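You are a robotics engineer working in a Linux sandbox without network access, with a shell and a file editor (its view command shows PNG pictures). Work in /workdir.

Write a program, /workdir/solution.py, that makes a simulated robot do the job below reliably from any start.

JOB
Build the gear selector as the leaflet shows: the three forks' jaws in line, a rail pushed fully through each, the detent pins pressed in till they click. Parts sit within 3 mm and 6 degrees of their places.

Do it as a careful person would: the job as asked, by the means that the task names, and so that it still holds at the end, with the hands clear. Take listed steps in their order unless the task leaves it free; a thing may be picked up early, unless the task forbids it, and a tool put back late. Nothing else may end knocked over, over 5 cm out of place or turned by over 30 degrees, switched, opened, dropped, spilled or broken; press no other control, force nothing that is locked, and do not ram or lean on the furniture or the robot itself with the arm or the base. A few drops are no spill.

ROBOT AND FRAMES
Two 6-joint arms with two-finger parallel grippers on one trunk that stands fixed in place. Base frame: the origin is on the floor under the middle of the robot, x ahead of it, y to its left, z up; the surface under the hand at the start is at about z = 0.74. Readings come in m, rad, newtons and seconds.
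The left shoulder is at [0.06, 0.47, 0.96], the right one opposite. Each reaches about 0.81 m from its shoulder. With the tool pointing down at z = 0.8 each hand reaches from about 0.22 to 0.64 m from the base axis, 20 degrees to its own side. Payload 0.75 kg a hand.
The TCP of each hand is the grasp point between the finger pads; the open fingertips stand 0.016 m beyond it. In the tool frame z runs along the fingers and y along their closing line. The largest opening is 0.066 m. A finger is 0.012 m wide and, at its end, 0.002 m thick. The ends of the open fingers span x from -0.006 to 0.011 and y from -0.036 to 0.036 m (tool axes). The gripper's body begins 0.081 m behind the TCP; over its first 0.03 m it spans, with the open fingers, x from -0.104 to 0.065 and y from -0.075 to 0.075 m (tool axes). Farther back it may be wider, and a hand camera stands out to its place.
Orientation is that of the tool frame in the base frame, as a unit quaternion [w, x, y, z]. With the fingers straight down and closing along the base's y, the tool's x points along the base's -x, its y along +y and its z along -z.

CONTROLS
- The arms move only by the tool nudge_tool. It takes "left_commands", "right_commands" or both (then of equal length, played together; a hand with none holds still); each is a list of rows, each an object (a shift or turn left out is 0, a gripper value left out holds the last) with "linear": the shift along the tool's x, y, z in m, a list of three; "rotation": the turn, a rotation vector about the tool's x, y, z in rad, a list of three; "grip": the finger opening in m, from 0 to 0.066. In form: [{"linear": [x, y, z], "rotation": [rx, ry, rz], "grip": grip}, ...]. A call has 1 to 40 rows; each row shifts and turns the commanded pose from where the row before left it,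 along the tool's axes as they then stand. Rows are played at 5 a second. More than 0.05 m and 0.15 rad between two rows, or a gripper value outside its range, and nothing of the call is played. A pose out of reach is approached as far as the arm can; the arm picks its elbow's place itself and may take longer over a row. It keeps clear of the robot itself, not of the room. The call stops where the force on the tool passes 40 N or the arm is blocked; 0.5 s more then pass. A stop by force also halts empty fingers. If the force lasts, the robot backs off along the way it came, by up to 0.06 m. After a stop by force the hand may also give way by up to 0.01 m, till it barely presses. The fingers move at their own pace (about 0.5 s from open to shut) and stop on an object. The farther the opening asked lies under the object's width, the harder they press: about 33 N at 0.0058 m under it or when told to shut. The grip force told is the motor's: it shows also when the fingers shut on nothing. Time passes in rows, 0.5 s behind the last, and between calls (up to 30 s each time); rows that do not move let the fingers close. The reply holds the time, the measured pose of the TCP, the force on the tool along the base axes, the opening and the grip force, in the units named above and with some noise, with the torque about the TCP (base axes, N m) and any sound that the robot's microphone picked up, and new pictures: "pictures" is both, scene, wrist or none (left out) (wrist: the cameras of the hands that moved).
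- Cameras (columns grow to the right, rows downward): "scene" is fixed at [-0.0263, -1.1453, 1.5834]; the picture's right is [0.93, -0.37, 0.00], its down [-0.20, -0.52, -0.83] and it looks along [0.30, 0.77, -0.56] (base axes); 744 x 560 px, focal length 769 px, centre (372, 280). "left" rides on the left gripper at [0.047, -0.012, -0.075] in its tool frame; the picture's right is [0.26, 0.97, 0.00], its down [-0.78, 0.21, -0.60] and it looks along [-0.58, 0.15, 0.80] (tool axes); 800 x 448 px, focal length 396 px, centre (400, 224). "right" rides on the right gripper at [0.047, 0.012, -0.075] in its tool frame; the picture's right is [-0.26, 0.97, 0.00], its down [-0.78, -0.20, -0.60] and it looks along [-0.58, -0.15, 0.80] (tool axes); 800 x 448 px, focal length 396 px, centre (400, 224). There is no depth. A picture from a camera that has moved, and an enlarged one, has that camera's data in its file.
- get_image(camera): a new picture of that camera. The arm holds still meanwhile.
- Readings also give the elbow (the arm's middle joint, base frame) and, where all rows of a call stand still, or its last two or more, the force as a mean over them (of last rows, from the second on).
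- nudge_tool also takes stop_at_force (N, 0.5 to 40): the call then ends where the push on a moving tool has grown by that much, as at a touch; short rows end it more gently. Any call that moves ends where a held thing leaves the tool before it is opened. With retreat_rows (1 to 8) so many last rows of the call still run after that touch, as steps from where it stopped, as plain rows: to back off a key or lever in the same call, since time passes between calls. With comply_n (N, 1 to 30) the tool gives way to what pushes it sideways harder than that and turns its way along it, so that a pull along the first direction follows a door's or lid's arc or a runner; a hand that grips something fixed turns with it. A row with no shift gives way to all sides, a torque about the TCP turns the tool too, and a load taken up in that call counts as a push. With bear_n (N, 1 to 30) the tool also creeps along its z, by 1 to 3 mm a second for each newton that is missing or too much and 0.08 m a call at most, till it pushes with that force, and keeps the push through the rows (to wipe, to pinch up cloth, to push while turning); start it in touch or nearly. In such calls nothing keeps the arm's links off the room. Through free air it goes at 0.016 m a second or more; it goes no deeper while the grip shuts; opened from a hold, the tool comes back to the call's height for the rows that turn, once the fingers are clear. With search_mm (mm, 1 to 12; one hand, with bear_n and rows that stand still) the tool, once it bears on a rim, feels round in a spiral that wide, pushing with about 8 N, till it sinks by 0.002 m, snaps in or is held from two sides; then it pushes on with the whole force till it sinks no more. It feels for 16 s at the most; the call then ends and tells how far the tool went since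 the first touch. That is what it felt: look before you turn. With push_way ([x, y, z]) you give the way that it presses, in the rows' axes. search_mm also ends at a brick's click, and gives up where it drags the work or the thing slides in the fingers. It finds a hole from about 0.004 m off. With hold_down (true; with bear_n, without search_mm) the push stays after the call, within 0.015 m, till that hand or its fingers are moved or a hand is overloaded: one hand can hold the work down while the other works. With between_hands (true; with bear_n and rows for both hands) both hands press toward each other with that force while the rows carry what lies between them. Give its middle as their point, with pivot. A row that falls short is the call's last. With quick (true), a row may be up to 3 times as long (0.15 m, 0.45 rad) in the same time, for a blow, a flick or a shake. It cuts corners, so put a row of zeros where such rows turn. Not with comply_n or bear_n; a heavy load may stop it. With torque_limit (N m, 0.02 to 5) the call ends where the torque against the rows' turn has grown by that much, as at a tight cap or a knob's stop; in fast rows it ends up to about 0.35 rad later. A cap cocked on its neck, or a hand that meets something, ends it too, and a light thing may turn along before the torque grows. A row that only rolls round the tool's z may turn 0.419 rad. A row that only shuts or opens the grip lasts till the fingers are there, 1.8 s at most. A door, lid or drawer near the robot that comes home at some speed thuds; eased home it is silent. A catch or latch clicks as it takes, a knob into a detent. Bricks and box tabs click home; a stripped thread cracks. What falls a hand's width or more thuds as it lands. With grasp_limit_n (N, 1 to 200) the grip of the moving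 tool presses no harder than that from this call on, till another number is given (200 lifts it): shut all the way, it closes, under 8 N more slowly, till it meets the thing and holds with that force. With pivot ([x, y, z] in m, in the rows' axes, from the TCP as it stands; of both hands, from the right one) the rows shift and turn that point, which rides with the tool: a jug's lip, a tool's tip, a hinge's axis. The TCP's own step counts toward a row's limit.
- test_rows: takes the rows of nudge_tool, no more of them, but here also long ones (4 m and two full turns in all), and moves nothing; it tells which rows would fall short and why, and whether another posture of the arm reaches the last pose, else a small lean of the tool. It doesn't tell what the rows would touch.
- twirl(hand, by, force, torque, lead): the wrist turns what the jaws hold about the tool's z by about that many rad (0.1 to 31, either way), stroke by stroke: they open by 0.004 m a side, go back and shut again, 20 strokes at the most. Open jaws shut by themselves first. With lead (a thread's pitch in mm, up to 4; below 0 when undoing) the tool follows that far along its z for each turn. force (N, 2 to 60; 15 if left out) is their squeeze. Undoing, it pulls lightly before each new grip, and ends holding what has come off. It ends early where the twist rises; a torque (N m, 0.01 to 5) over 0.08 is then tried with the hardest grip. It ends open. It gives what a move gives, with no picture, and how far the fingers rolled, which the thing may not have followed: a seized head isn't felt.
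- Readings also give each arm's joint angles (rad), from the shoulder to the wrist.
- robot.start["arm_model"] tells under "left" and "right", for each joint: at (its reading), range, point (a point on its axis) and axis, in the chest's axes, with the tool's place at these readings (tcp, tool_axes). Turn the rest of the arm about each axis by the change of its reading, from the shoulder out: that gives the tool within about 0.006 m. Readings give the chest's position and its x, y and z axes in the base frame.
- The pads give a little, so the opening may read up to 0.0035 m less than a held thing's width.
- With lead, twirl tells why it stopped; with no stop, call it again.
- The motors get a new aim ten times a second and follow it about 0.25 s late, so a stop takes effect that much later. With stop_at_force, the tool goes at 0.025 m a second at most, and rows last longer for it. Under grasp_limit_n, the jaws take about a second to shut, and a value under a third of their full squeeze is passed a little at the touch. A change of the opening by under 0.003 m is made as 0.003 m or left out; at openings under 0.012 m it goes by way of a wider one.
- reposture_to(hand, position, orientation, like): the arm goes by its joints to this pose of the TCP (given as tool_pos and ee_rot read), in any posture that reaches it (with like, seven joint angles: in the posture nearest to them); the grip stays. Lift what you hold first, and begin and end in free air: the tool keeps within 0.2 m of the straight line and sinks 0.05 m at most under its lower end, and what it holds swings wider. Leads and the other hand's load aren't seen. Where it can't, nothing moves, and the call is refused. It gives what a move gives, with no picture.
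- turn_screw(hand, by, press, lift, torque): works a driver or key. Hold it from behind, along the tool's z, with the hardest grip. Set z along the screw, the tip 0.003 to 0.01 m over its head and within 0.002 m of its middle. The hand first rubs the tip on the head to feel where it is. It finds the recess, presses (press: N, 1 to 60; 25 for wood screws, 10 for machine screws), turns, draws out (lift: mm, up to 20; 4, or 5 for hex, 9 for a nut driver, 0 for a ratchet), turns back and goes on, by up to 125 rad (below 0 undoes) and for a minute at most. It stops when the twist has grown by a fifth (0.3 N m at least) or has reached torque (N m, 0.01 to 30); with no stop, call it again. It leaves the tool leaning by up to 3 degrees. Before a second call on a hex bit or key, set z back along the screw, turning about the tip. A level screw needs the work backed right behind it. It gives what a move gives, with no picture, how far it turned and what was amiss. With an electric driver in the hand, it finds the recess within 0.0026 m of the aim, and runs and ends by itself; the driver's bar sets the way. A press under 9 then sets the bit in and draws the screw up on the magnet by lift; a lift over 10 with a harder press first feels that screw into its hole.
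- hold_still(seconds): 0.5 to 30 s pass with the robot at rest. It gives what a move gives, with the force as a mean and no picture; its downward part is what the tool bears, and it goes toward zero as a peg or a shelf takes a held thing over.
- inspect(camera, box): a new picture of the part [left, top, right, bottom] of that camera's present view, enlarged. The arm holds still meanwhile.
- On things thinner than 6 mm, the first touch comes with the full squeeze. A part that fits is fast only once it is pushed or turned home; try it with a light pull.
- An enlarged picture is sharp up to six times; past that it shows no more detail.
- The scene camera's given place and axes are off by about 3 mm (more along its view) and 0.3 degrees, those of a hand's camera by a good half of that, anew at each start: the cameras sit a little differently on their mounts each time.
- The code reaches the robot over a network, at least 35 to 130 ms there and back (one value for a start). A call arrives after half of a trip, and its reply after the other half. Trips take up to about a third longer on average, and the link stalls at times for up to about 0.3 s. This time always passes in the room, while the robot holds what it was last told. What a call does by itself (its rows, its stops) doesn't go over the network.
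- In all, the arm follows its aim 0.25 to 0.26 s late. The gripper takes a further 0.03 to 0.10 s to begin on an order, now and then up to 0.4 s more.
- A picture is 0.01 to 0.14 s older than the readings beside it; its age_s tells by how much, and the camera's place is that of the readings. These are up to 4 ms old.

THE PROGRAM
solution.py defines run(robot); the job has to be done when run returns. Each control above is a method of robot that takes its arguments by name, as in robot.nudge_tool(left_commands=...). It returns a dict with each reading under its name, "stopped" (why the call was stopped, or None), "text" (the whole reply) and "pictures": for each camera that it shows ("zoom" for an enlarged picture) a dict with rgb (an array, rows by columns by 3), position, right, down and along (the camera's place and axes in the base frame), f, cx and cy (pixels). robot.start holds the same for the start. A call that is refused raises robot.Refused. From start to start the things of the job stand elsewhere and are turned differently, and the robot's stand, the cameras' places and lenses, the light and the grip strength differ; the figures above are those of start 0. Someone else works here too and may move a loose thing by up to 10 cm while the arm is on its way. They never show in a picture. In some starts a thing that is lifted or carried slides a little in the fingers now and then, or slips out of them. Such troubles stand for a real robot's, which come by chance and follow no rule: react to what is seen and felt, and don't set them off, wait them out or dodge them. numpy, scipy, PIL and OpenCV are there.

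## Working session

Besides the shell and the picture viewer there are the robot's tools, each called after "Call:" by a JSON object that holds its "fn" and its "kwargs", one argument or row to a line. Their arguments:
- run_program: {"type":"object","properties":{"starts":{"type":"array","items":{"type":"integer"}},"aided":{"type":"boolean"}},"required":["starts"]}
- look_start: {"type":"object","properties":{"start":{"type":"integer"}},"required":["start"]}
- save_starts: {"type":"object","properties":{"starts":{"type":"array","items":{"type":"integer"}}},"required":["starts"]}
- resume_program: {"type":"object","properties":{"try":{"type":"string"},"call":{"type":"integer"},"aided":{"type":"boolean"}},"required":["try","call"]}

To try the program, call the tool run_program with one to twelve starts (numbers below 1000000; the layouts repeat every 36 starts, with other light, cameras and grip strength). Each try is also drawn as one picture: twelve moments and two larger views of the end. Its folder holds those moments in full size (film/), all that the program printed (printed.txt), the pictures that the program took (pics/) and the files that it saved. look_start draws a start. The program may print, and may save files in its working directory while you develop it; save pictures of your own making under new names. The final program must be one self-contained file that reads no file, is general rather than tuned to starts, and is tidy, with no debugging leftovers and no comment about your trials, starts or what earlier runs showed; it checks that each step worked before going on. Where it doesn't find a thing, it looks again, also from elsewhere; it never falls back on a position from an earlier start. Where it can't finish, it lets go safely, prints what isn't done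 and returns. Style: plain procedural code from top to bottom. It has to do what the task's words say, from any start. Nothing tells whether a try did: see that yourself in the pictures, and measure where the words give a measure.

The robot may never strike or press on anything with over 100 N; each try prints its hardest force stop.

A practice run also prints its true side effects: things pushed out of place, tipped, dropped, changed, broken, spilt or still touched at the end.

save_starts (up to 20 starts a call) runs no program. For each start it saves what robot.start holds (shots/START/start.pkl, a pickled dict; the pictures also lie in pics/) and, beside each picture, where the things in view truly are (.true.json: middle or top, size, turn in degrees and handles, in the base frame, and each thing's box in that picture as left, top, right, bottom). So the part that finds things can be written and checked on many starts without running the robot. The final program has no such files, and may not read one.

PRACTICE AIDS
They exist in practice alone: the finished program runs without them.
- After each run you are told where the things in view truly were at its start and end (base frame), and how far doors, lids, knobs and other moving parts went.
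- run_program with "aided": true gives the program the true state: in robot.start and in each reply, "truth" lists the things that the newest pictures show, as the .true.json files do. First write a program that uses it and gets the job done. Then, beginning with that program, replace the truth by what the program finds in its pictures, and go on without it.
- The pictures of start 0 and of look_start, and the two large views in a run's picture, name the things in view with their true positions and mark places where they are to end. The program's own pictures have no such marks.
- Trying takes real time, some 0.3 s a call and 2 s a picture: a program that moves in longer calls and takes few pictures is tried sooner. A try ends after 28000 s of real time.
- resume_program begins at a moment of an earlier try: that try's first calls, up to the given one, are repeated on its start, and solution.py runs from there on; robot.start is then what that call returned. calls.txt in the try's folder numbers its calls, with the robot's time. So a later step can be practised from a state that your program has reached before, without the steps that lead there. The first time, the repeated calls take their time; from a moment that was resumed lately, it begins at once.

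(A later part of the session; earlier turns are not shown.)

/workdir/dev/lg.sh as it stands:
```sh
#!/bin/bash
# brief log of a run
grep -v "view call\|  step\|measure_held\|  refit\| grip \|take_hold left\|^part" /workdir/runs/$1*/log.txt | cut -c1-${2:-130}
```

Call:
{"fn": "run_program", "kwargs": {
  "starts": [170,179,144,145,146,147,148,159,163,167,173]
}}

```text
start 170: the program ran to its end; ended at 2611 s after 1606 calls; force stops 0; side effects: none; picture: runs/034_start170/film.png
truly, at the start (base frame, m): cranked fork middle [0.505, 0.175, 0.799], turned 0.0 degrees; straight fork middle [0.527, 0.28, 0.795], turned 140.0 degrees; cranked fork middle [0.565, 0.175, 0.799], turned 0.0 degrees; shift rail middle [0.471, -0.401, 0.747], turned -68.0 degrees; shift rail middle [0.55, -0.331, 0.762], turned -90.0 degrees; shift rail middle [0.559, -0.048, 0.747], turned -67.0 degrees; detent pin middle [0.431, 0.233, 0.749], turned 22.0 degrees; detent pin middle [0.393, -0.192, 0.749], turned 169.0 degrees; leaflet middle [0.736, -0.114, 0.873], turned -89.0 degrees
truly, at the end (base frame, m): cranked fork middle [0.412, -0.038, 0.815], turned -90.0 degrees; straight fork middle [0.42, -0.08, 0.815], turned 90.0 degrees; cranked fork middle [0.427, -0.122, 0.815], turned 90.0 degrees; shift rail middle [0.458, -0.073, 0.78], turned -90.0 degrees; shift rail middle [0.42, -0.073, 0.78], turned -90.0 degrees; shift rail middle [0.382, -0.073, 0.78], turned -90.0 degrees; detent pin middle [0.458, 0.01, 0.799], turned 158.0 degrees; detent pin middle [0.42, 0.01, 0.799], turned 80.0 degrees; detent pin middle [0.382, 0.01, 0.799], turned -65.0 degrees
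Trouble: the right arm was stopped: stopped in row 6 (right hand): the held thing left the tool; the commanded pose is now the measured one
Trouble: the pin has slipped out of the fingers
The gear selector is built.

start 179: the program ran to its end; ended at 3309 s after 2264 calls; force stops 0; side effects: none; picture: runs/034_start179/film.png
truly, at the start (base frame, m): cranked fork middle [0.505, 0.225, 0.799], turned 0.0 degrees; straight fork middle [0.319, 0.202, 0.795], turned 127.0 degrees; cranked fork middle [0.565, 0.225, 0.799], turned 0.0 degrees; shift rail middle [0.398, -0.158, 0.747], turned -17.0 degrees; shift rail middle [0.426, -0.27, 0.749], turned 170.0 degrees; shift rail middle [0.579, -0.041, 0.747], turned 95.0 degrees; detent pin middle [0.435, 0.312, 0.749], turned -147.0 degrees; detent pin middle [0.279, 0.083, 0.749], turned 6.0 degrees; detent pin middle [0.62, 0.142, 0.749], turned 21.0 degrees
truly, at the end (base frame, m): cranked fork middle [0.412, 0.012, 0.815], turned -90.0 degrees; straight fork middle [0.42, -0.03, 0.815], turned -90.0 degrees; cranked fork middle [0.427, -0.072, 0.815], turned 90.0 degrees; shift rail middle [0.458, -0.023, 0.78], turned -90.0 degrees; shift rail middle [0.42, -0.023, 0.78], turned -90.0 degrees; shift rail middle [0.382, -0.023, 0.78], turned -90.0 degrees; detent pin middle [0.382, 0.06, 0.798], turned 122.0 degrees; detent pin middle [0.42, 0.06, 0.798], turned 97.0 degrees
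Trouble: the left arm was stopped: stopped in row 24 (left hand): the held thing left the tool; the commanded pose is now the measured one
Trouble: the cranked fork has slipped out of the fingers
Trouble: the rail doesn't go in
Trouble: the right arm was stopped: stopped in row 15 (right hand): the held thing left the tool; the commanded pose is now the measured one
Trouble: the rail has slipped out of the fingers
Trouble: the rail doesn't go in
Trouble: the fingers didn't close well on the pin
Trouble: the pin isn't where it was
The gear selector is built.

start 144: the program ran to its end; ended at 2502 s after 1517 calls; force stops 0; side effects: none; picture: runs/034_start144/film.png
truly, at the start (base frame, m): cranked fork middle [0.505, 0.125, 0.799], turned 0.0 degrees; straight fork middle [0.321, 0.251, 0.795], turned -167.0 degrees; cranked fork middle [0.565, 0.125, 0.799], turned 0.0 degrees; shift rail middle [0.515, -0.061, 0.747], turned 93.0 degrees; shift rail middle [0.446, -0.444, 0.747], turned -50.0 degrees; shift rail middle [0.508, -0.301, 0.75], turned -173.0 degrees; detent pin middle [0.304, -0.05, 0.749], turned 27.0 degrees; detent pin middle [0.47, 0.263, 0.749], turned -72.0 degrees; detent pin middle [0.393, -0.249, 0.749], turned -14.0 degrees
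truly, at the end (base frame, m): cranked fork middle [0.413, -0.088, 0.815], turned -90.0 degrees; straight fork middle [0.42, -0.13, 0.815], turned 90.0 degrees; cranked fork middle [0.427, -0.172, 0.815], turned 90.0 degrees; shift rail middle [0.458, -0.123, 0.78], turned -90.0 degrees; shift rail middle [0.42, -0.123, 0.78], turned -90.0 degrees; shift rail middle [0.382, -0.123, 0.78], turned -90.0 degrees; detent pin middle [0.42, -0.04, 0.799], turned 165.0 degrees; detent pin middle [0.458, -0.04, 0.799], turned 90.0 degrees; detent pin middle [0.382, -0.04, 0.799], turned 144.0 degrees
The gear selector is built.

start 145: the program ran to its end; ended at 2417 s after 1547 calls; force stops 0; side effects: none; picture: runs/034_start145/film.png
truly, at the start (base frame, m): cranked fork middle [0.505, 0.326, 0.799], turned 0.0 degrees; straight fork middle [0.558, 0.081, 0.795], turned -163.0 degrees; cranked fork middle [0.565, 0.326, 0.799], turned 0.0 degrees; shift rail middle [0.46, -0.239, 0.747], turned 115.0 degrees; shift rail middle [0.55, -0.18, 0.762], turned -90.0 degrees; shift rail middle [0.615, -0.241, 0.747], turned 88.0 degrees; detent pin middle [0.513, 0.186, 0.749], turned 140.0 degrees; detent pin middle [0.286, 0.214, 0.749], turned 96.0 degrees; detent pin middle [0.408, 0.302, 0.749], turned 78.0 degrees
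truly, at the end (base frame, m): cranked fork middle [0.427, 0.028, 0.815], turned 90.0 degrees; straight fork middle [0.42, 0.071, 0.815], turned 90.0 degrees; cranked fork middle [0.412, 0.113, 0.815], turned -90.0 degrees; shift rail middle [0.458, 0.077, 0.78], turned -90.0 degrees; shift rail middle [0.42, 0.077, 0.78], turned -90.0 degrees; shift rail middle [0.382, 0.077, 0.78], turned -90.0 degrees; detent pin middle [0.42, 0.16, 0.799], turned 126.0 degrees; detent pin middle [0.458, 0.16, 0.799], turned 90.0 degrees; detent pin middle [0.382, 0.16, 0.798], turned 106.0 degrees
The gear selector is built.

start 146: the program ran to its end; ended at 2310 s after 1445 calls; force stops 0; side effects: none; picture: runs/034_start146/film.png
truly, at the start (base frame, m): cranked fork middle [0.555, 0.176, 0.799], turned 0.0 degrees; straight fork middle [0.374, -0.104, 0.795], turned -35.0 degrees; cranked fork middle [0.615, 0.176, 0.799], turned 0.0 degrees; shift rail middle [0.558, -0.33, 0.762], turned -90.0 degrees; shift rail middle [0.554, -0.199, 0.747], turned -172.0 degrees; shift rail middle [0.642, -0.33, 0.762], turned -90.0 degrees; detent pin middle [0.34, 0.076, 0.749], turned 105.0 degrees; detent pin middle [0.317, 0.019, 0.749], turned 90.0 degrees; detent pin middle [0.413, 0.322, 0.749], turned -153.0 degrees
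truly, at the end (base frame, m): cranked fork middle [0.463, -0.037, 0.815], turned -90.0 degrees; straight fork middle [0.47, -0.079, 0.815], turned -90.0 degrees; cranked fork middle [0.478, -0.121, 0.815], turned 90.0 degrees; shift rail middle [0.508, -0.073, 0.78], turned -90.0 degrees; shift rail middle [0.432, -0.073, 0.78], turned -90.0 degrees; shift rail middle [0.47, -0.073, 0.78], turned -90.0 degrees; detent pin middle [0.47, 0.01, 0.799], turned 49.0 degrees; detent pin middle [0.432, 0.01, 0.799], turned -167.0 degrees; detent pin middle [0.508, 0.01, 0.799], turned 98.0 degrees
Trouble: the pin isn't where it was
The gear selector is built.

start 147: the program ran to its end; ended at 2403 s after 1448 calls; force stops 0; side effects: none; picture: runs/034_start147/film.png
truly, at the start (base frame, m): cranked fork middle [0.555, 0.175, 0.799], turned 0.0 degrees; straight fork middle [0.579, -0.082, 0.795], turned 178.0 degrees; cranked fork middle [0.615, 0.175, 0.799], turned 0.0 degrees; shift rail middle [0.558, -0.331, 0.762], turned -90.0 degrees; shift rail middle [0.455, -0.294, 0.747], turned 52.0 degrees; shift rail middle [0.642, -0.332, 0.762], turned 89.0 degrees; detent pin middle [0.37, 0.017, 0.749], turned 107.0 degrees; detent pin middle [0.336, -0.038, 0.749], turned -87.0 degrees; detent pin middle [0.566, 0.275, 0.749], turned 73.0 degrees
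truly, at the end (base frame, m): cranked fork middle [0.462, -0.038, 0.815], turned -90.0 degrees; straight fork middle [0.47, -0.08, 0.815], turned -90.0 degrees; cranked fork middle [0.477, -0.122, 0.815], turned 90.0 degrees; shift rail middle [0.47, -0.073, 0.78], turned -90.0 degrees; shift rail middle [0.508, -0.073, 0.78], turned -90.0 degrees; shift rail middle [0.432, -0.073, 0.78], turned -90.0 degrees; detent pin middle [0.432, 0.01, 0.799], turned 151.0 degrees; detent pin middle [0.47, 0.01, 0.799], turned 158.0 degrees; detent pin middle [0.508, 0.01, 0.799], turned 103.0 degrees
The gear selector is built.

start 148: the program ran to its end; ended at 2756 s after 1701 calls; force stops 0; side effects: none; picture: runs/034_start148/film.png
truly, at the start (base frame, m): cranked fork middle [0.505, 0.175, 0.799], turned 0.0 degrees; straight fork middle [0.422, 0.275, 0.795], turned -45.0 degrees; cranked fork middle [0.565, 0.175, 0.799], turned 0.0 degrees; shift rail middle [0.538, -0.146, 0.749], turned -95.0 degrees; shift rail middle [0.404, -0.327, 0.747], turned -113.0 degrees; shift rail middle [0.604, -0.049, 0.747], turned -82.0 degrees; detent pin middle [0.652, 0.19, 0.749], turned -91.0 degrees; detent pin middle [0.277, 0.236, 0.749], turned -44.0 degrees
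truly, at the end (base frame, m): cranked fork middle [0.412, -0.038, 0.815], turned -90.0 degrees; straight fork middle [0.42, -0.08, 0.815], turned -90.0 degrees; cranked fork middle [0.427, -0.122, 0.815], turned 90.0 degrees; shift rail middle [0.42, -0.073, 0.78], turned -90.0 degrees; shift rail middle [0.458, -0.073, 0.78], turned -90.0 degrees; shift rail middle [0.382, -0.073, 0.78], turned -90.0 degrees; detent pin middle [0.458, 0.01, 0.799], turned 111.0 degrees; detent pin middle [0.382, 0.01, 0.798], turned -152.0 degrees; detent pin middle [0.42, 0.01, 0.798], turned 76.0 degrees
Trouble: the left arm was stopped: stopped in row 10 (left hand): the held thing left the tool; the commanded pose is now the measured one
Trouble: the straight fork has slipped out of the fingers
Trouble: the left arm was stopped: stopped in row 6 (left hand): the held thing left the tool; the commanded pose is now the measured one
Trouble: the straight fork has slipped out of the fingers
The gear selector is built.

start 159: the program ran to its end; ended at 2524 s after 1530 calls; force stops 0; side effects: none; picture: runs/034_start159/film.png
truly, at the start (base frame, m): cranked fork middle [0.505, 0.275, 0.799], turned 0.0 degrees; straight fork middle [0.544, 0.383, 0.795], turned -3.0 degrees; cranked fork middle [0.565, 0.275, 0.799], turned 0.0 degrees; shift rail middle [0.413, -0.171, 0.747], turned -157.0 degrees; shift rail middle [0.55, -0.231, 0.762], turned -90.0 degrees; shift rail middle [0.579, 0.057, 0.747], turned 75.0 degrees; detent pin middle [0.423, 0.198, 0.749], turned 166.0 degrees; detent pin middle [0.395, 0.347, 0.749], turned -90.0 degrees; detent pin middle [0.331, 0.384, 0.749], turned -103.0 degrees
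truly, at the end (base frame, m): cranked fork middle [0.412, 0.062, 0.815], turned -90.0 degrees; straight fork middle [0.42, 0.02, 0.815], turned 90.0 degrees; cranked fork middle [0.427, -0.022, 0.815], turned 90.0 degrees; shift rail middle [0.458, 0.027, 0.78], turned -90.0 degrees; shift rail middle [0.42, 0.027, 0.78], turned -90.0 degrees; shift rail middle [0.382, 0.027, 0.78], turned -90.0 degrees; detent pin middle [0.382, 0.11, 0.799], turned -158.0 degrees; detent pin middle [0.458, 0.11, 0.798], turned 75.0 degrees; detent pin middle [0.42, 0.11, 0.798], turned 90.0 degrees
Trouble: the rail isn't where it was
Trouble: the pin isn't where it was
The gear selector is built.

start 163: the program ran to its end; ended at 2838 s after 1667 calls; force stops 0; side effects: none; picture: runs/034_start163/film.png
truly, at the start (base frame, m): cranked fork middle [0.505, 0.126, 0.799], turned 0.0 degrees; straight fork middle [0.486, 0.297, 0.795], turned -95.0 degrees; cranked fork middle [0.565, 0.126, 0.799], turned 0.0 degrees; shift rail middle [0.439, -0.373, 0.747], turned 116.0 degrees; shift rail middle [0.55, -0.38, 0.762], turned -90.0 degrees; shift rail middle [0.592, -0.38, 0.762], turned -90.0 degrees; detent pin middle [0.415, 0.22, 0.749], turned -15.0 degrees; detent pin middle [0.474, 0.201, 0.749], turned 168.0 degrees
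truly, at the end (base frame, m): cranked fork middle [0.413, -0.087, 0.815], turned -90.0 degrees; straight fork middle [0.42, -0.129, 0.815], turned -90.0 degrees; cranked fork middle [0.427, -0.171, 0.815], turned 90.0 degrees; shift rail middle [0.458, -0.123, 0.78], turned -90.0 degrees; shift rail middle [0.42, -0.123, 0.78], turned -90.0 degrees; shift rail middle [0.382, -0.123, 0.78], turned -90.0 degrees; detent pin middle [0.458, -0.04, 0.798], turned 97.0 degrees; detent pin middle [0.42, -0.04, 0.798], turned 83.0 degrees; detent pin middle [0.382, -0.04, 0.798], turned 62.0 degrees
Trouble: no way to bring a pin to its place
The gear selector is built.

start 167: the program ran to its end; ended at 3149 s after 1959 calls; force stops 0; side effects: none; picture: runs/034_start167/film.png
truly, at the start (base frame, m): cranked fork middle [0.505, 0.226, 0.799], turned 0.0 degrees; straight fork middle [0.414, 0.331, 0.795], turned 118.0 degrees; cranked fork middle [0.565, 0.226, 0.799], turned 0.0 degrees; shift rail middle [0.38, -0.227, 0.747], turned 43.0 degrees; shift rail middle [0.605, -0.302, 0.75], turned 180.0 degrees; shift rail middle [0.521, -0.011, 0.747], turned 81.0 degrees; detent pin middle [0.648, 0.223, 0.749], turned 121.0 degrees; detent pin middle [0.301, 0.146, 0.749], turned -132.0 degrees; detent pin middle [0.283, 0.065, 0.749], turned 51.0 degrees
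truly, at the end (base frame, m): cranked fork middle [0.412, 0.013, 0.815], turned -90.0 degrees; straight fork middle [0.42, -0.029, 0.815], turned 90.0 degrees; cranked fork middle [0.428, -0.071, 0.815], turned 90.0 degrees; shift rail middle [0.458, -0.023, 0.78], turned -90.0 degrees; shift rail middle [0.382, -0.023, 0.78], turned -90.0 degrees; shift rail middle [0.42, -0.023, 0.78], turned -90.0 degrees; detent pin middle [0.382, 0.06, 0.799], turned 107.0 degrees; detent pin middle [0.458, 0.06, 0.799], turned 146.0 degrees; detent pin middle [0.42, 0.06, 0.798], turned 164.0 degrees
Trouble: the cranked fork has slid too far in the fingers
Trouble: the right arm was stopped: stopped in row 13 (right hand): the held thing left the tool; the commanded pose is now the measured one
Trouble: the cranked fork has slipped out of the fingers
Trouble: the left arm was stopped: stopped in row 8 (left hand): the held thing left the tool; the commanded pose is now the measured one
Trouble: the pin has slipped out of the fingers
The gear selector is built.

start 173: the program ran to its end; ended at 2673 s after 1610 calls; force stops 0; side effects: none; picture: runs/034_start173/film.png
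truly, at the start (base frame, m): cranked fork middle [0.505, 0.075, 0.799], turned 0.0 degrees; straight fork middle [0.699, 0.057, 0.795], turned -10.0 degrees; cranked fork middle [0.565, 0.075, 0.799], turned 0.0 degrees; shift rail middle [0.508, -0.431, 0.762], turned -90.0 degrees; shift rail middle [0.55, -0.431, 0.762], turned -90.0 degrees; shift rail middle [0.403, -0.384, 0.753], turned 68.0 degrees; detent pin middle [0.297, -0.178, 0.749], turned 132.0 degrees; detent pin middle [0.586, -0.198, 0.749], turned 173.0 degrees; detent pin middle [0.341, 0.115, 0.749], turned 55.0 degrees; leaflet middle [0.727, -0.236, 0.873], turned -92.0 degrees
truly, at the end (base frame, m): cranked fork middle [0.412, -0.138, 0.815], turned -90.0 degrees; straight fork middle [0.42, -0.18, 0.815], turned 90.0 degrees; cranked fork middle [0.427, -0.222, 0.815], turned 90.0 degrees; shift rail middle [0.42, -0.173, 0.78], turned -90.0 degrees; shift rail middle [0.382, -0.173, 0.78], turned -90.0 degrees; shift rail middle [0.458, -0.173, 0.78], turned -90.0 degrees; detent pin middle [0.458, -0.09, 0.798], turned 167.0 degrees; detent pin middle [0.42, -0.09, 0.799], turned 143.0 degrees; detent pin middle [0.382, -0.09, 0.798], turned 162.0 degrees
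The gear selector is built.
```

```bash
cd /workdir; bash dev/lg.sh 034_start179 150 | grep -v "lean\|play taken\|stir" | sed -n '/MOVE.*rai/,$p' | cut -c1-140
```

```text
MOVE 540 rai r c1.1(0.4+0.7) w12 tilt 16/14 z69 cpu 118
 crept 586 feed_in left 0.2
 crept 589 feed_in left 133.5
 crept 621 feed_in left -1.5
 crept 623 feed_in left 133.5
 crept 653 feed_in left -0.5
 crept 656 feed_in left 133.5
 crept 685 feed_in left -0.1
 crept 713 feed_in left -0.1
 examined 734 rail [ 38.1 -81.   40. ] [0.01 1.   0.  ] short 66.67087989427237 [ -0.4 -66.7  -0.1]
PUSH_RAIL 741
 crept 788 feed_in left -0.6
 examined 808 rail [ 38.  -13.7  40.1] [0. 1. 0.] short -0.5848329143512245 [-0.   0.6 -0.2]
MOVE 815 rai r c1.2(0.4+0.8) w12 tilt 16/16 z69 cpu 136
 crept 866 feed_in left -1.5
 crept 893 feed_in left 0.3
 examined 914 rail [  0.2 -81.5  40. ] [-0.  1.  0.] short 67.22646138345799 [  0.2 -67.2  -0.1]
PUSH_RAIL 921
 crept 971 feed_in left -0.8
 examined 992 rail [  0.1 -13.6  40. ] [-0.  1.  0.] short -0.6520765568028111 [ 0.3  0.7 -0.2]
MOVE 999 rai r RELAY c8.9(2.9+0.6) w12 tilt 21/15 z124 cpu 150
 crept 1042 feed_in left -0.8
 crept 1046 feed_in left 0.7
 examined 1068 rail [-113.3 -225.2    8.6] [-0.49  0.87 -0.01] short None 
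MOVE 1075 rai r c1.2(0.4+0.8) w12 tilt 16/14 z69 cpu 158
 crept 1120 feed_in left 0.2
 crept 1123 feed_in left 133.3
 crept 1152 feed_in left 0.2
 crept 1155 feed_in left 133.4
 crept 1187 feed_in left -0.2
 crept 1190 feed_in left 133.5
 crept 1219 feed_in left -0.2
 crept 1247 feed_in left 7.5
TROUBLE in set_down 1249 the rail doesn't go in
 crept 1276 feed_in left 0.1
 crept 1280 feed_in left 1.7
 examined 1300 rail [-151.2 -102.     8.7] [ 0.02  1.   -0.01] short None 
MOVE 1307 rai r c1.3(0.5+0.8) w12 tilt 16/14 z69 cpu 175
TROUBLE in set_down 1325 the right arm was stopped: stopped in row 15 (right hand): the held thing left the tool; the commanded pose is now 
TROUBLE in tidy_up 1325 the rail has slipped out of the fingers
SURVEY 1327
 examined 1359 rail [ -38.  -238.4    8.5] [-0.    1.   -0.02] short None 
MOVE 1366 rai r c1.2(0.4+0.8) w12 tilt 15/14 z69 cpu 187
 crept 1414 feed_in left -0.5
 crept 1417 feed_in left 133.5
 crept 1446 feed_in left -0.2
 crept 1449 feed_in left 133.3
 crept 1480 feed_in left -0.8
 crept 1483 feed_in left 133.7
 crept 1513 feed_in left 0.1
 crept 1541 feed_in left 8.6
TROUBLE in set_down 1543 the rail doesn't go in
 crept 1576 feed_in left -0.2
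 crept 1580 feed_in left 1.2
 examined 1596 rail [-150.3 -152.7    8.2] [-0.05 -1.   -0.01] short None 
MOVE 1603 rai r c1.2(0.4+0.8) w12 tilt 14/14 z69 cpu 206
 crept 1649 feed_in left -0.9
 crept 1676 feed_in left 9.3
 crept 1707 feed_in left -1.1
 examined 1722 rail [-38.1 -81.   40.4] [-0.  1. -0.] short 66.66253004805351 [  0.1 -66.7   0.4]
PUSH_RAIL 1729
 crept 1782 feed_in left -0.8
 examined 1802 rail [-38.1 -13.5  40.2] [-0.  1.  0.] short -0.8377684450859277 [ 0.   0.8 -0.1]
MOVE 1809 pin l c3.1(0.9+2.2) w18 tilt 44/45 z4 cpu 228
 crept 1849 feed_in left -3.6
 crept 1852 feed_in left 4.9
 felt 1853 stopped in row 3 (left hand): it sank and bears again, or is held from two sides; the commanded pose is now the measured one ['th
 examined 1889 pin [38.  69.6 67.8] [ 0.    0.02 -1.  ] short 5.834590337227894 [ 0.  -0.7  5.8]
PRESS_PIN 1896
 crept 1906 press_pin left -0.1
 crept 1917 press_pin left -0.0
  SOUND 1927 heard: snap
 examined 1942 pin [37.9 70.1 62.8] [ 0.01 -0.01 -1.  ] short 0.8232728057859475 [-0.2  0.2  0.8]
MOVE 1949 pin l c4.7(2.0+2.6) w18 tilt 34/54 z4 cpu 248
 crept 1985 feed_in left -0.6
 crept 1990 feed_in left 3.5
 felt 1991 stopped in row 3 (left hand): it sank and bears again, or is held from two sides; the commanded pose is now the measured one ['th
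 examined 2027 pin [ 0.3 69.8 67.9] [-0.01  0.01 -1.  ] short 5.863047901727029 [ 0.5 -0.3  5.9]
PRESS_PIN 2034
 crept 2045 press_pin left -1.7
 crept 2050 press_pin left -0.4
  SOUND 2055 heard: snap
 examined 2070 pin [-0.  70.  62.8] [ 0.  0. -1.] short 0.7821271020873724 [-0.  -0.   0.8]
MOVE 2077 pin l RELAY c3.8(0.3+0.6) w18 tilt 0/0 z6 cpu 269
TROUBLE in take_hold 2093 the fingers didn't close well on the pin
TROUBLE in examine 2108 the pin isn't where it was
SURVEY 2109
 examined 2132 pin [-99.9 151.3   9.5] [ 0.79  0.61 -0.  ] short None 
MOVE 2139 pin l c3.1(0.5+2.6) w18 tilt 34/54 z4 cpu 287
 crept 2174 feed_in left -0.8
 crept 2179 feed_in left 4.1
 felt 2180 stopped in row 3 (left hand): it sank and bears again, or is held from two sides; the commanded pose is now the measured one ['th
 examined 2213 pin [-37.9  69.8  68.4] [-0.    0.01 -1.  ] short 6.386877753934584 [ 0.1 -0.3  6.4]
PRESS_PIN 2220
 crept 2231 press_pin left -0.3
 crept 2237 press_pin left -0.4
  SOUND 2242 heard: snap
 examined 2257 pin [-38.   69.9  62.8] [ 0.01 -0.   -1.  ] short 0.8174785348291067 [-0.1 -0.   0.8]
```

View /workdir/runs/034_start179/film.png

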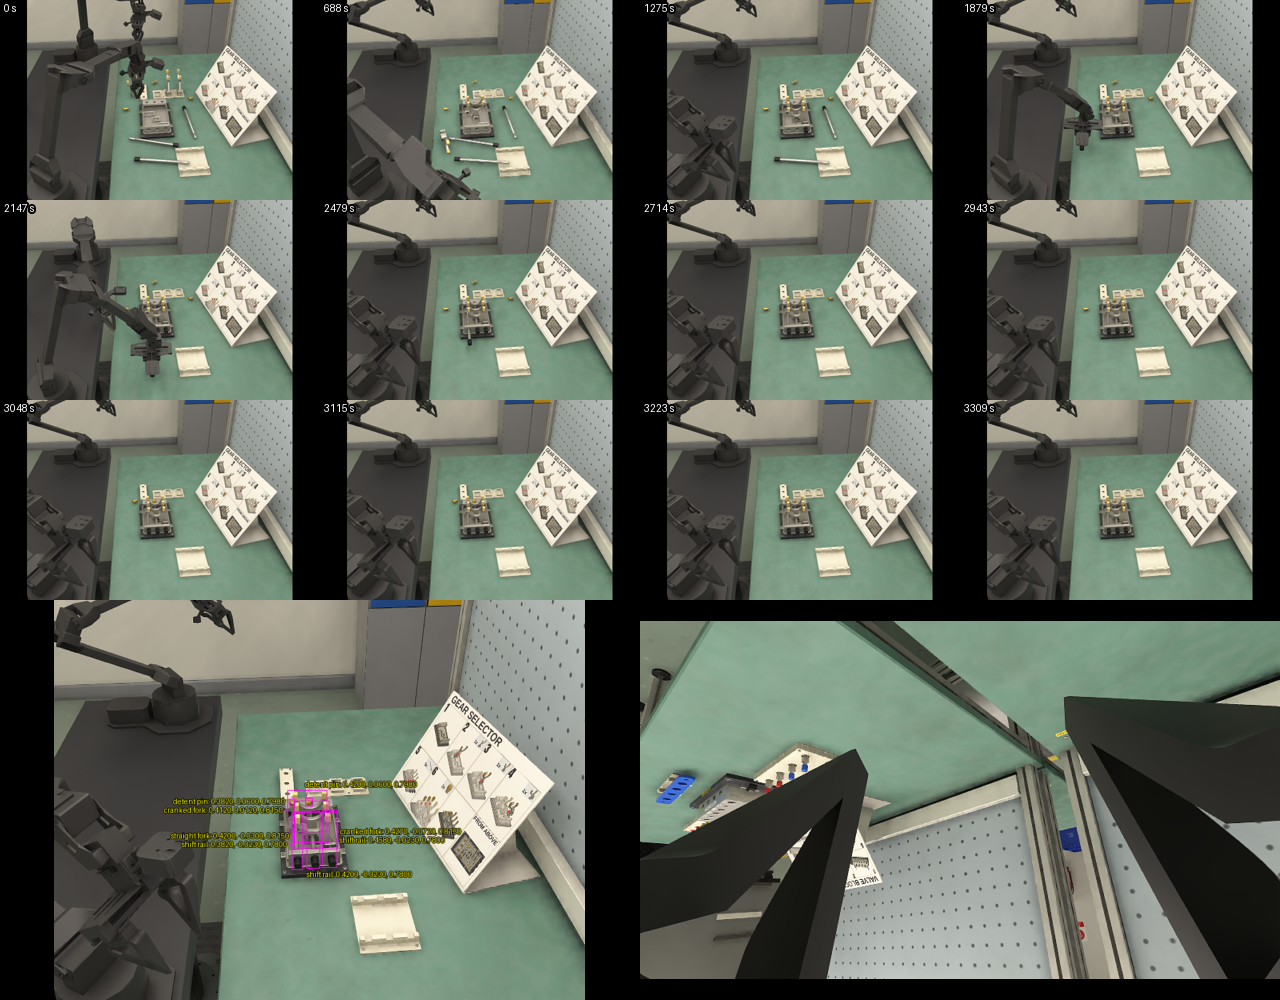

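```bash
cd /workdir; ls; cat solution.py; wc -l src/*.py; grep -c DRAG runs/034*/log.txt
```

```text
dev
pics
runs
shots
solution.py
src
start0
tmp
import os; os.environ['OMP_NUM_THREADS']=os.environ['OPENBLAS_NUM_THREADS']='1'
import sys; sys.path.insert(0,'/workdir/dev'); import dv
run=dv.wrap(dv.gated)
   176 src/10_base.py
   207 src/20_models.py
   257 src/30_vision.py
   254 src/40_motion.py
   206 src/50_paths.py
   278 src/60_find.py
   330 src/70_plan.py
   305 src/80_steps.py
   194 src/90_run.py
  2207 total
runs/034_start144/log.txt:0
runs/034_start145/log.txt:0
runs/034_start146/log.txt:0
runs/034_start147/log.txt:0
runs/034_start148/log.txt:0
runs/034_start159/log.txt:0
runs/034_start163/log.txt:0
runs/034_start167/log.txt:0
runs/034_start170/log.txt:0
runs/034_start173/log.txt:0
runs/034_start179/log.txt:0
```

```bash
cd /workdir; cat src/80_steps.py
```

```text
# -------------------------------------------------------------------------------------------- close looks

FAIR_FIT, LEAST_FIT = 0.3, 0.22


def offset(A, B):
    """How far apart two poses are, in mm and in degrees."""
    twist = to_twist(inv(A) @ B)
    return norm(twist[:3]), norm(twist[3:]) / DEG


def forget(part):
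    S.parts = [p for p in S.parts if p is not part]
    S.doubted.append(middle_of(part))


def doubt_about(part, information):
    """The largest error at either end of a part that some information leaves, and its direction."""
    model, covariance = MODELS[part.kind], inv(information + believe(3, 3, 3, 4, 4, 4))
    slopes = [np.c_[np.eye(3), np.cross(point, np.eye(3))] for point in (model.key, 2 * model.middle - model.key)]
    doubts, ways = max((np.linalg.eigh(J @ covariance @ J.T) for J in slopes), key=lambda pair: pair[0][-1])
    return np.sqrt(doubts[-1]), part.T[:3, :3] @ ways[:, -1]


def belief_about(grasp, *spreads):
    """The information about a part's pose when it is known so well about the axes of a grasp."""
    into_tool = adjoint(inv(grasp))
    return into_tool.T @ believe(*spreads) @ into_tool


def look_close(hand, part, shun, keep_off=()):
    """An empty hand's enlarged views of a part, from across the shunned line."""
    edges = MODELS[part.kind].edges
    points = carry(part.T, edges[np.linspace(0, len(edges) - 1, 14).astype(int), 0])
    distance = 170 + np.ptp(points, axis=0).max() / 2
    return close_views(hand, part) if look_at(hand, points, distance, shun=shun, keep_off=keep_off, but=part) else []


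def other_starts(part, views):
    """Poses other than its supposed one from which a fit may find a part."""
    if part.done:
        place = min((place for place in PLACES if place.kind == part.kind), key=lambda place: abs(place.T[0, 3] - part.T[0, 3]))
        return [pose(-out * place.way) @ place.T for out in (0, 3, 6, (place.T - part.T)[:3, 3] @ place.way)]
    other = best_guess(guesses_like(part), middle_of(part), views, part)
    return [] if other is None else [other.T]


def refit(part, views, newest, belief):
    """Fits a resting part anew; forgets it if the views, or so many of the newest, don't show it there."""
    starts = [part.T] + ([] if part.exact else other_starts(part, views))
    result = max((fit_part(part.kind, T, views, belief, part) for T in starts), key=lambda r: r.quality)
    found, sought = result.found[len(views) - newest:].sum(), result.sought[len(views) - newest:].sum()
    if (result.count > 12 and result.quality < LEAST_FIT) or (sought > 12 and found < LEAST_FIT * sought):
        forget(part)
        raise Trouble(f"the {part.kind} isn't where it was")
    part.T = result.T
    return result


def examine(part):
    """Finds exactly how a resting part lies, with the scene camera and as many looks by hand as that takes."""
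    part.exact, part.plain = False, 0
    park_both()
    views, shun = close_views("scene", part), unit(middle_of(part) - S.scene.T[:3, 3])
    hand = nearer_hand(middle_of(part))
    for _ in range(3):
        fresh = look_close(hand, part, shun)
        if not fresh:
            park(hand)
            hand = OTHER[hand]
            continue
        views += fresh
        doubt, shun = doubt_about(part, refit(part, views, len(fresh), believe(3, 3, 3, 4, 4, 4)).information)
        if doubt < 0.4:
            break
    part.exact = True


def measure_held(hand, hold):
    """Finds how the held part sits in the fingers, with as many views as that takes; tells whether it could."""
    part = S.arm[hand].held
    keep_off = [arm_boxes(hand, q) for q in posture_for(hand, backing(hold.T @ part.grasp))[::2]]
    belief = belief_about(part.grasp, 4, 0.8, 4, 1.5, 8, 1.5)
    views = close_views(hand, part) + close_views("scene", part)
    for looks in range(4):
        tool = tool_pose(hand)
        for view in views:
            view.T = tool @ inv(tool_pose(hand, view.readings[hand] + S.errors[JOINT_ERRORS[hand]])) @ view.T
            view.readings[hand] = S.arm[hand].reading
        result = fit_part(part.kind, part.T, views, belief, part)
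        if looks and result.quality < GOOD_FIT:
            slid = [tool @ shift(3 + x, 0, 9 + z) @ turn(1, a * DEG) @ shift(-3, 0, -9) @ inv(part.grasp)
                    for x, z, a in product((-8, 0, 8), (-8, 0, 8), range(-40, 41, 4))]
            best = sorted((rough_fit(part.kind, T, views) for T in slid), key=lambda entry: -entry[0])[:4]
            result = max([result] + [fit_part(part.kind, T, views, belief, part) for _, _, T in best], key=lambda r: r.quality)
        if result.quality > (FAIR_FIT if looks < 3 else LEAST_FIT):
            part.T, part.grasp = result.T, inv(result.T) @ tool
        doubt, shun = doubt_about(part, belief + result.information)
        if looks == 3 or (looks and result.quality > FAIR_FIT and doubt < 0.35):
            break
        views += look_close(OTHER[hand], part, shun, keep_off)
    return result.quality > LEAST_FIT


# ------------------------------------------------------------------------------------------------- steps

SEATED = {"cranked fork": 2.5, "straight fork": 2.5, "rail": 1.5, "pin": 2.0}
ENTRY = {"cranked fork": 8.0, "straight fork": 8.0, "rail": RAIL_LENGTH - KNOB_LENGTH, "pin": PIN_LENGTH - HEAD_LENGTH}


def withdraw(hand):
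    """Takes a hand out of a tight spot, the way it came in."""
    arm = S.arm[hand]
    if arm.way_out is not None:
        way_out, arm.way_out = arm.way_out, None
        go_straight(hand, way_out, 6.0)


def take_hold(part, hold):
    """Brings the open fingers round a part, with a last look on the way, and shuts them on it."""
    hand, arm, grasp = hold.hand, S.arm[hold.hand], hold.grasp.T
    park(OTHER[hand])
    part.T, part.plain = hold.T, 0
    travel(hand, posture_for(hand, part.T @ grasp @ shift(z=-HOVER)), hold.opening)
    views = close_views(hand, part)
    refit(part, views, len(views), belief_about(grasp, 1.5, 1.5, 1.5, *[0.6 if part.kind == "rail" else 1.5] * 3))
    part.exact, end = False, part.T @ grasp
    distance, angle = offset(hold.T @ grasp, end)
    if distance > 6 or angle > 6:
        raise Trouble(f"the {part.kind} lies otherwise than planned")
    arm.way_out = end @ shift(z=-HOVER)
    go_straight(hand, end @ shift(z=-36))
    if creep(hand, end, end[:3, 2], 8 * Z, 4.0, 7.0) > 2.5:
        raise Trouble(f"something is in the way to the {part.kind}")
    if not -4.5 < set_grip(hand, 0) - hold.grasp.width < 1.5:
        set_grip(hand, hold.opening)
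        raise Trouble(f"the fingers didn't close well on the {part.kind}")
    part.grasp, arm.held, arm.planned_grasp = grasp, part, hold.grasp


def check_hold(hand):
    arm = S.arm[hand]
    if arm.held is not None and arm.opening < 2:
        part, arm.held = arm.held, None
        forget(part)
        raise Trouble(f"the {part.kind} has slipped out of the fingers")


def let_go(hand, opening):
    arm = S.arm[hand]
    relax(hand)
    set_grip(hand, opening)
    arm.held, arm.way_out = None, tool_pose(hand) @ shift(z=-HOVER)
    withdraw(hand)


def feed_in(hand, hold, station, start):
    """Moves the held part along its station's way, from so far before its end. Gives the distance left."""
    part, way = S.arm[hand].held, station.way
    short = hold.grasp.short if station.home else 0
    end, key = hold.T @ part.grasp, carry(inv(part.grasp), MODELS[part.kind].key)
    entry = ENTRY[part.kind] - short if station.home else 0
    for out in (start, start - 6):
        go_straight(hand, pose(-out * way) @ end)
    if start > entry + 9:
        creep(hand, pose(-(entry + 2.5) * way) @ end, way, key, 3.0 if station.home else 5.0, 9.0)
    if not station.home:
        left = creep(hand, end, way, key, 2.0, 5.0, 3.0, 0.8)
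    elif part.kind == "rail":
        left = creep(hand, end, way, carry(inv(part.grasp), (short + KNOB_LENGTH + 15) * Z), 5.0, 9.0, 0 if short else 3.0, 0.8)
    elif part.kind == "pin":
        if creep(hand, end, way, key, 2.0, 2.5, 0.0, 0.8) > 0.5:
            feel_in(hand, way)
        gap = shortfall(part, station) if measure_held(hand, hold) else None
        left = gap - short + 1 if gap is not None and part.T[:3, 2] @ way > np.cos(10 * DEG) else 6.0
    else:
        left = creep(hand, end, way, key, 2.0, 5.0, 3.0, 0.8)
        if left > SEATED[part.kind]:
            stir(hand, way, key)
            left = creep(hand, end, way, key, 2.0, 2.5, 3.0, 0.8)
    check_hold(hand)
    return left


def set_down(hold, station):
    """Carries the held part to a station, feeds it in and lets it go."""
    hand, arm = hold.hand, S.arm[hold.hand]
    part, start = arm.held, station.run - (hold.grasp.short if station.home else 0)
    part.relayed = not station.home
    travel(hand, posture_for(hand, pose(-start * station.way) @ hold.T @ part.grasp))
    for _ in range(4):
        arm.way_out = pose(-start * station.way) @ hold.T @ part.grasp
        check_hold(hand)
        if (station.home or part.kind != "pin") and not measure_held(hand, hold) and station.home:
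            raise Trouble(f"can't see how the {part.kind} sits in the fingers")
        distance, angle = offset(hold.grasp.T, part.grasp)
        if distance > 3.5 or angle > 7:
            withdraw(hand)
            hold = best_hold(hand, grasp_now(part, hold.grasp), station, part, LEAVING)
            if hold is None:
                raise Trouble(f"the {part.kind} has slid too far in the fingers")
            return set_down(hold, station)
        out = (hold.T[:3, 3] - part.T[:3, 3]) @ station.way
        left = feed_in(hand, hold, station, start if out > start - 10 else out)
        if left < (3.0 if station.home else 12):
            let_go(hand, hold.opening)
            part.done = station.home
            return examine(part)
        go_straight(hand, pose(-(min(left + 26, start) - left) * station.way) @ tool_pose(hand), 6.0)
    raise Trouble(f"the {part.kind} doesn't go in")


def lay_down(hand):
    """Lays the held part on a free spot of the bench; from a little higher if the fingers would touch first."""
    part = S.arm[hand].held
    park(OTHER[hand])
    grasp, stations = grasp_now(part, S.arm[hand].planned_grasp), bench_stations(part)[:150]
    if not MODELS[part.kind].round:
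        stations += bench_stations(part, lying=True)[:150]
    for height, station in product((0, 3, 7, 14), stations):
        station = resting(part.kind, shift(z=height) @ station.T)
        hold = best_hold(hand, grasp, station, part, LEAVING)
        if hold is not None:
            return set_down(hold, station)
    raise Trouble(f"no place to lay the {part.kind} down")


def grasp_now(part, planned):
    """The grasp that a held part has come to be held in."""
    slid = part.grasp[2, 3] - planned.T[2, 3]
    return Record(T=part.grasp, width=planned.width, cost=0, short=planned.short + slid * (part.kind == "rail" and planned.short > 0))


def drag(move):
    """Drags the held part over the bench and lets it go."""
    hand, part = move.take.hand, move.part
    part.relayed = True
    try:
        creep(hand, pose(move.leave.T[:3, 3] - move.take.T[:3, 3] + 2 * Z) @ tool_pose(hand), move.leave.way, 16 * Z, 6.0, 12.0, 0.0, 0.5)
    finally:
        let_go(hand, move.take.opening)
    examine(part)


def make_move(move):
    hand = move.take.hand
    take_hold(move.part, move.take)
    if move.dragged:
        return drag(move)
    S.arm[hand].way_out = pose(-LIFT * move.take.way) @ tool_pose(hand)
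    withdraw(hand)
    check_hold(hand)
    set_down(move.leave, move.station)


def push_rail(part, place):
    """Takes a rail that is partly in by its knob and pushes it on till the knob meets the wall."""
    knob = [(hand, k) for hand in HANDS for k, grasp in enumerate(GRASPS["rail"]) if grasp.short == 0]
    hold = min(holds_at(place, part, LEAVING, knob).values(), key=lambda hold: hold.cost, default=None)
    if hold is None:
        raise Trouble("no way to take a rail by its knob")
    hand = hold.hand
    take_hold(part, Record(hand=hand, grasp=hold.grasp, opening=hold.grasp.width + TAKING[0],
                           T=along_z(part.T[:3, 3], part.T[:3, 2], hold.T[:3, 1])))
    try:
        for _ in range(4):
            if not measure_held(hand, hold) or feed_in(hand, hold, place, (place.T[:3, 3] - part.T[:3, 3]) @ Y) < SEATED["rail"]:
                break
            go_straight(hand, shift(y=-22) @ tool_pose(hand), 6.0)
    finally:
        let_go(hand, hold.opening)
    examine(part)


def press_pin(part, place):
    """Presses a pin that stands in its hole with the shut fingertips till it clicks."""
    leans = [(0, 0)] + list(product((10 * DEG, 20 * DEG), np.arange(8) * 45 * DEG))
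    tools = np.array([pose(place.T[:3, 3]) @ turn(2, bearing) @ turn(1, np.pi + lean) @ turn(2, roll) @ shift(-3, 0, -16)
                      for (lean, bearing), roll in product(leans, np.arange(12) * 30 * DEG)])
    paths = np.array([shift(z=rise) for rise in (0, 10, 25, 45)]) @ tools[:, None]
    options = sorted((cost + 20 * (1 + path[0, 2, 2]), hand, k) for hand in HANDS
                     for k, (cost, path) in enumerate(zip(strain(hand, paths, 0), paths)) if cost < np.inf)
    cost, hand, k = min(((cost + crowding(hand, paths[k], 0, obstacles(hand, part)), hand, k) for cost, hand, k in options[:60]),
                        default=(np.inf, None, None))
    if cost == np.inf:
        raise Trouble("no way to press a pin")
    arm, top = S.arm[hand], part.T[2, 3] - place.T[2, 3]
    park(OTHER[hand])
    travel(hand, posture_for(hand, paths[k, -1]), 0)
    picture_from(hand)
    arm.way_out = paths[k, -1]
    go_straight(hand, shift(z=top + 24) @ tools[k])
    creep(hand, shift(z=top + 2.5) @ tools[k], -Z, 16 * Z, 3.0, 9.0)
    creep(hand, shift(z=top) @ tools[k], -Z, 16 * Z, 2.0, 3.0, 1.0, 0.8)
    touching, hard, S.clicked = arm.aim, 0, False
    for _ in range(24):
        lean_on(hand, 16 * Z, 36)
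        hard += arm.force[2] > 33
        if S.clicked or hard == 4:
            break
    play(hand, rows_to(hand, (arm.aim + touching) / 2) + rows_to(hand, touching) + [{}])
    withdraw(hand)
    examine(part)
```

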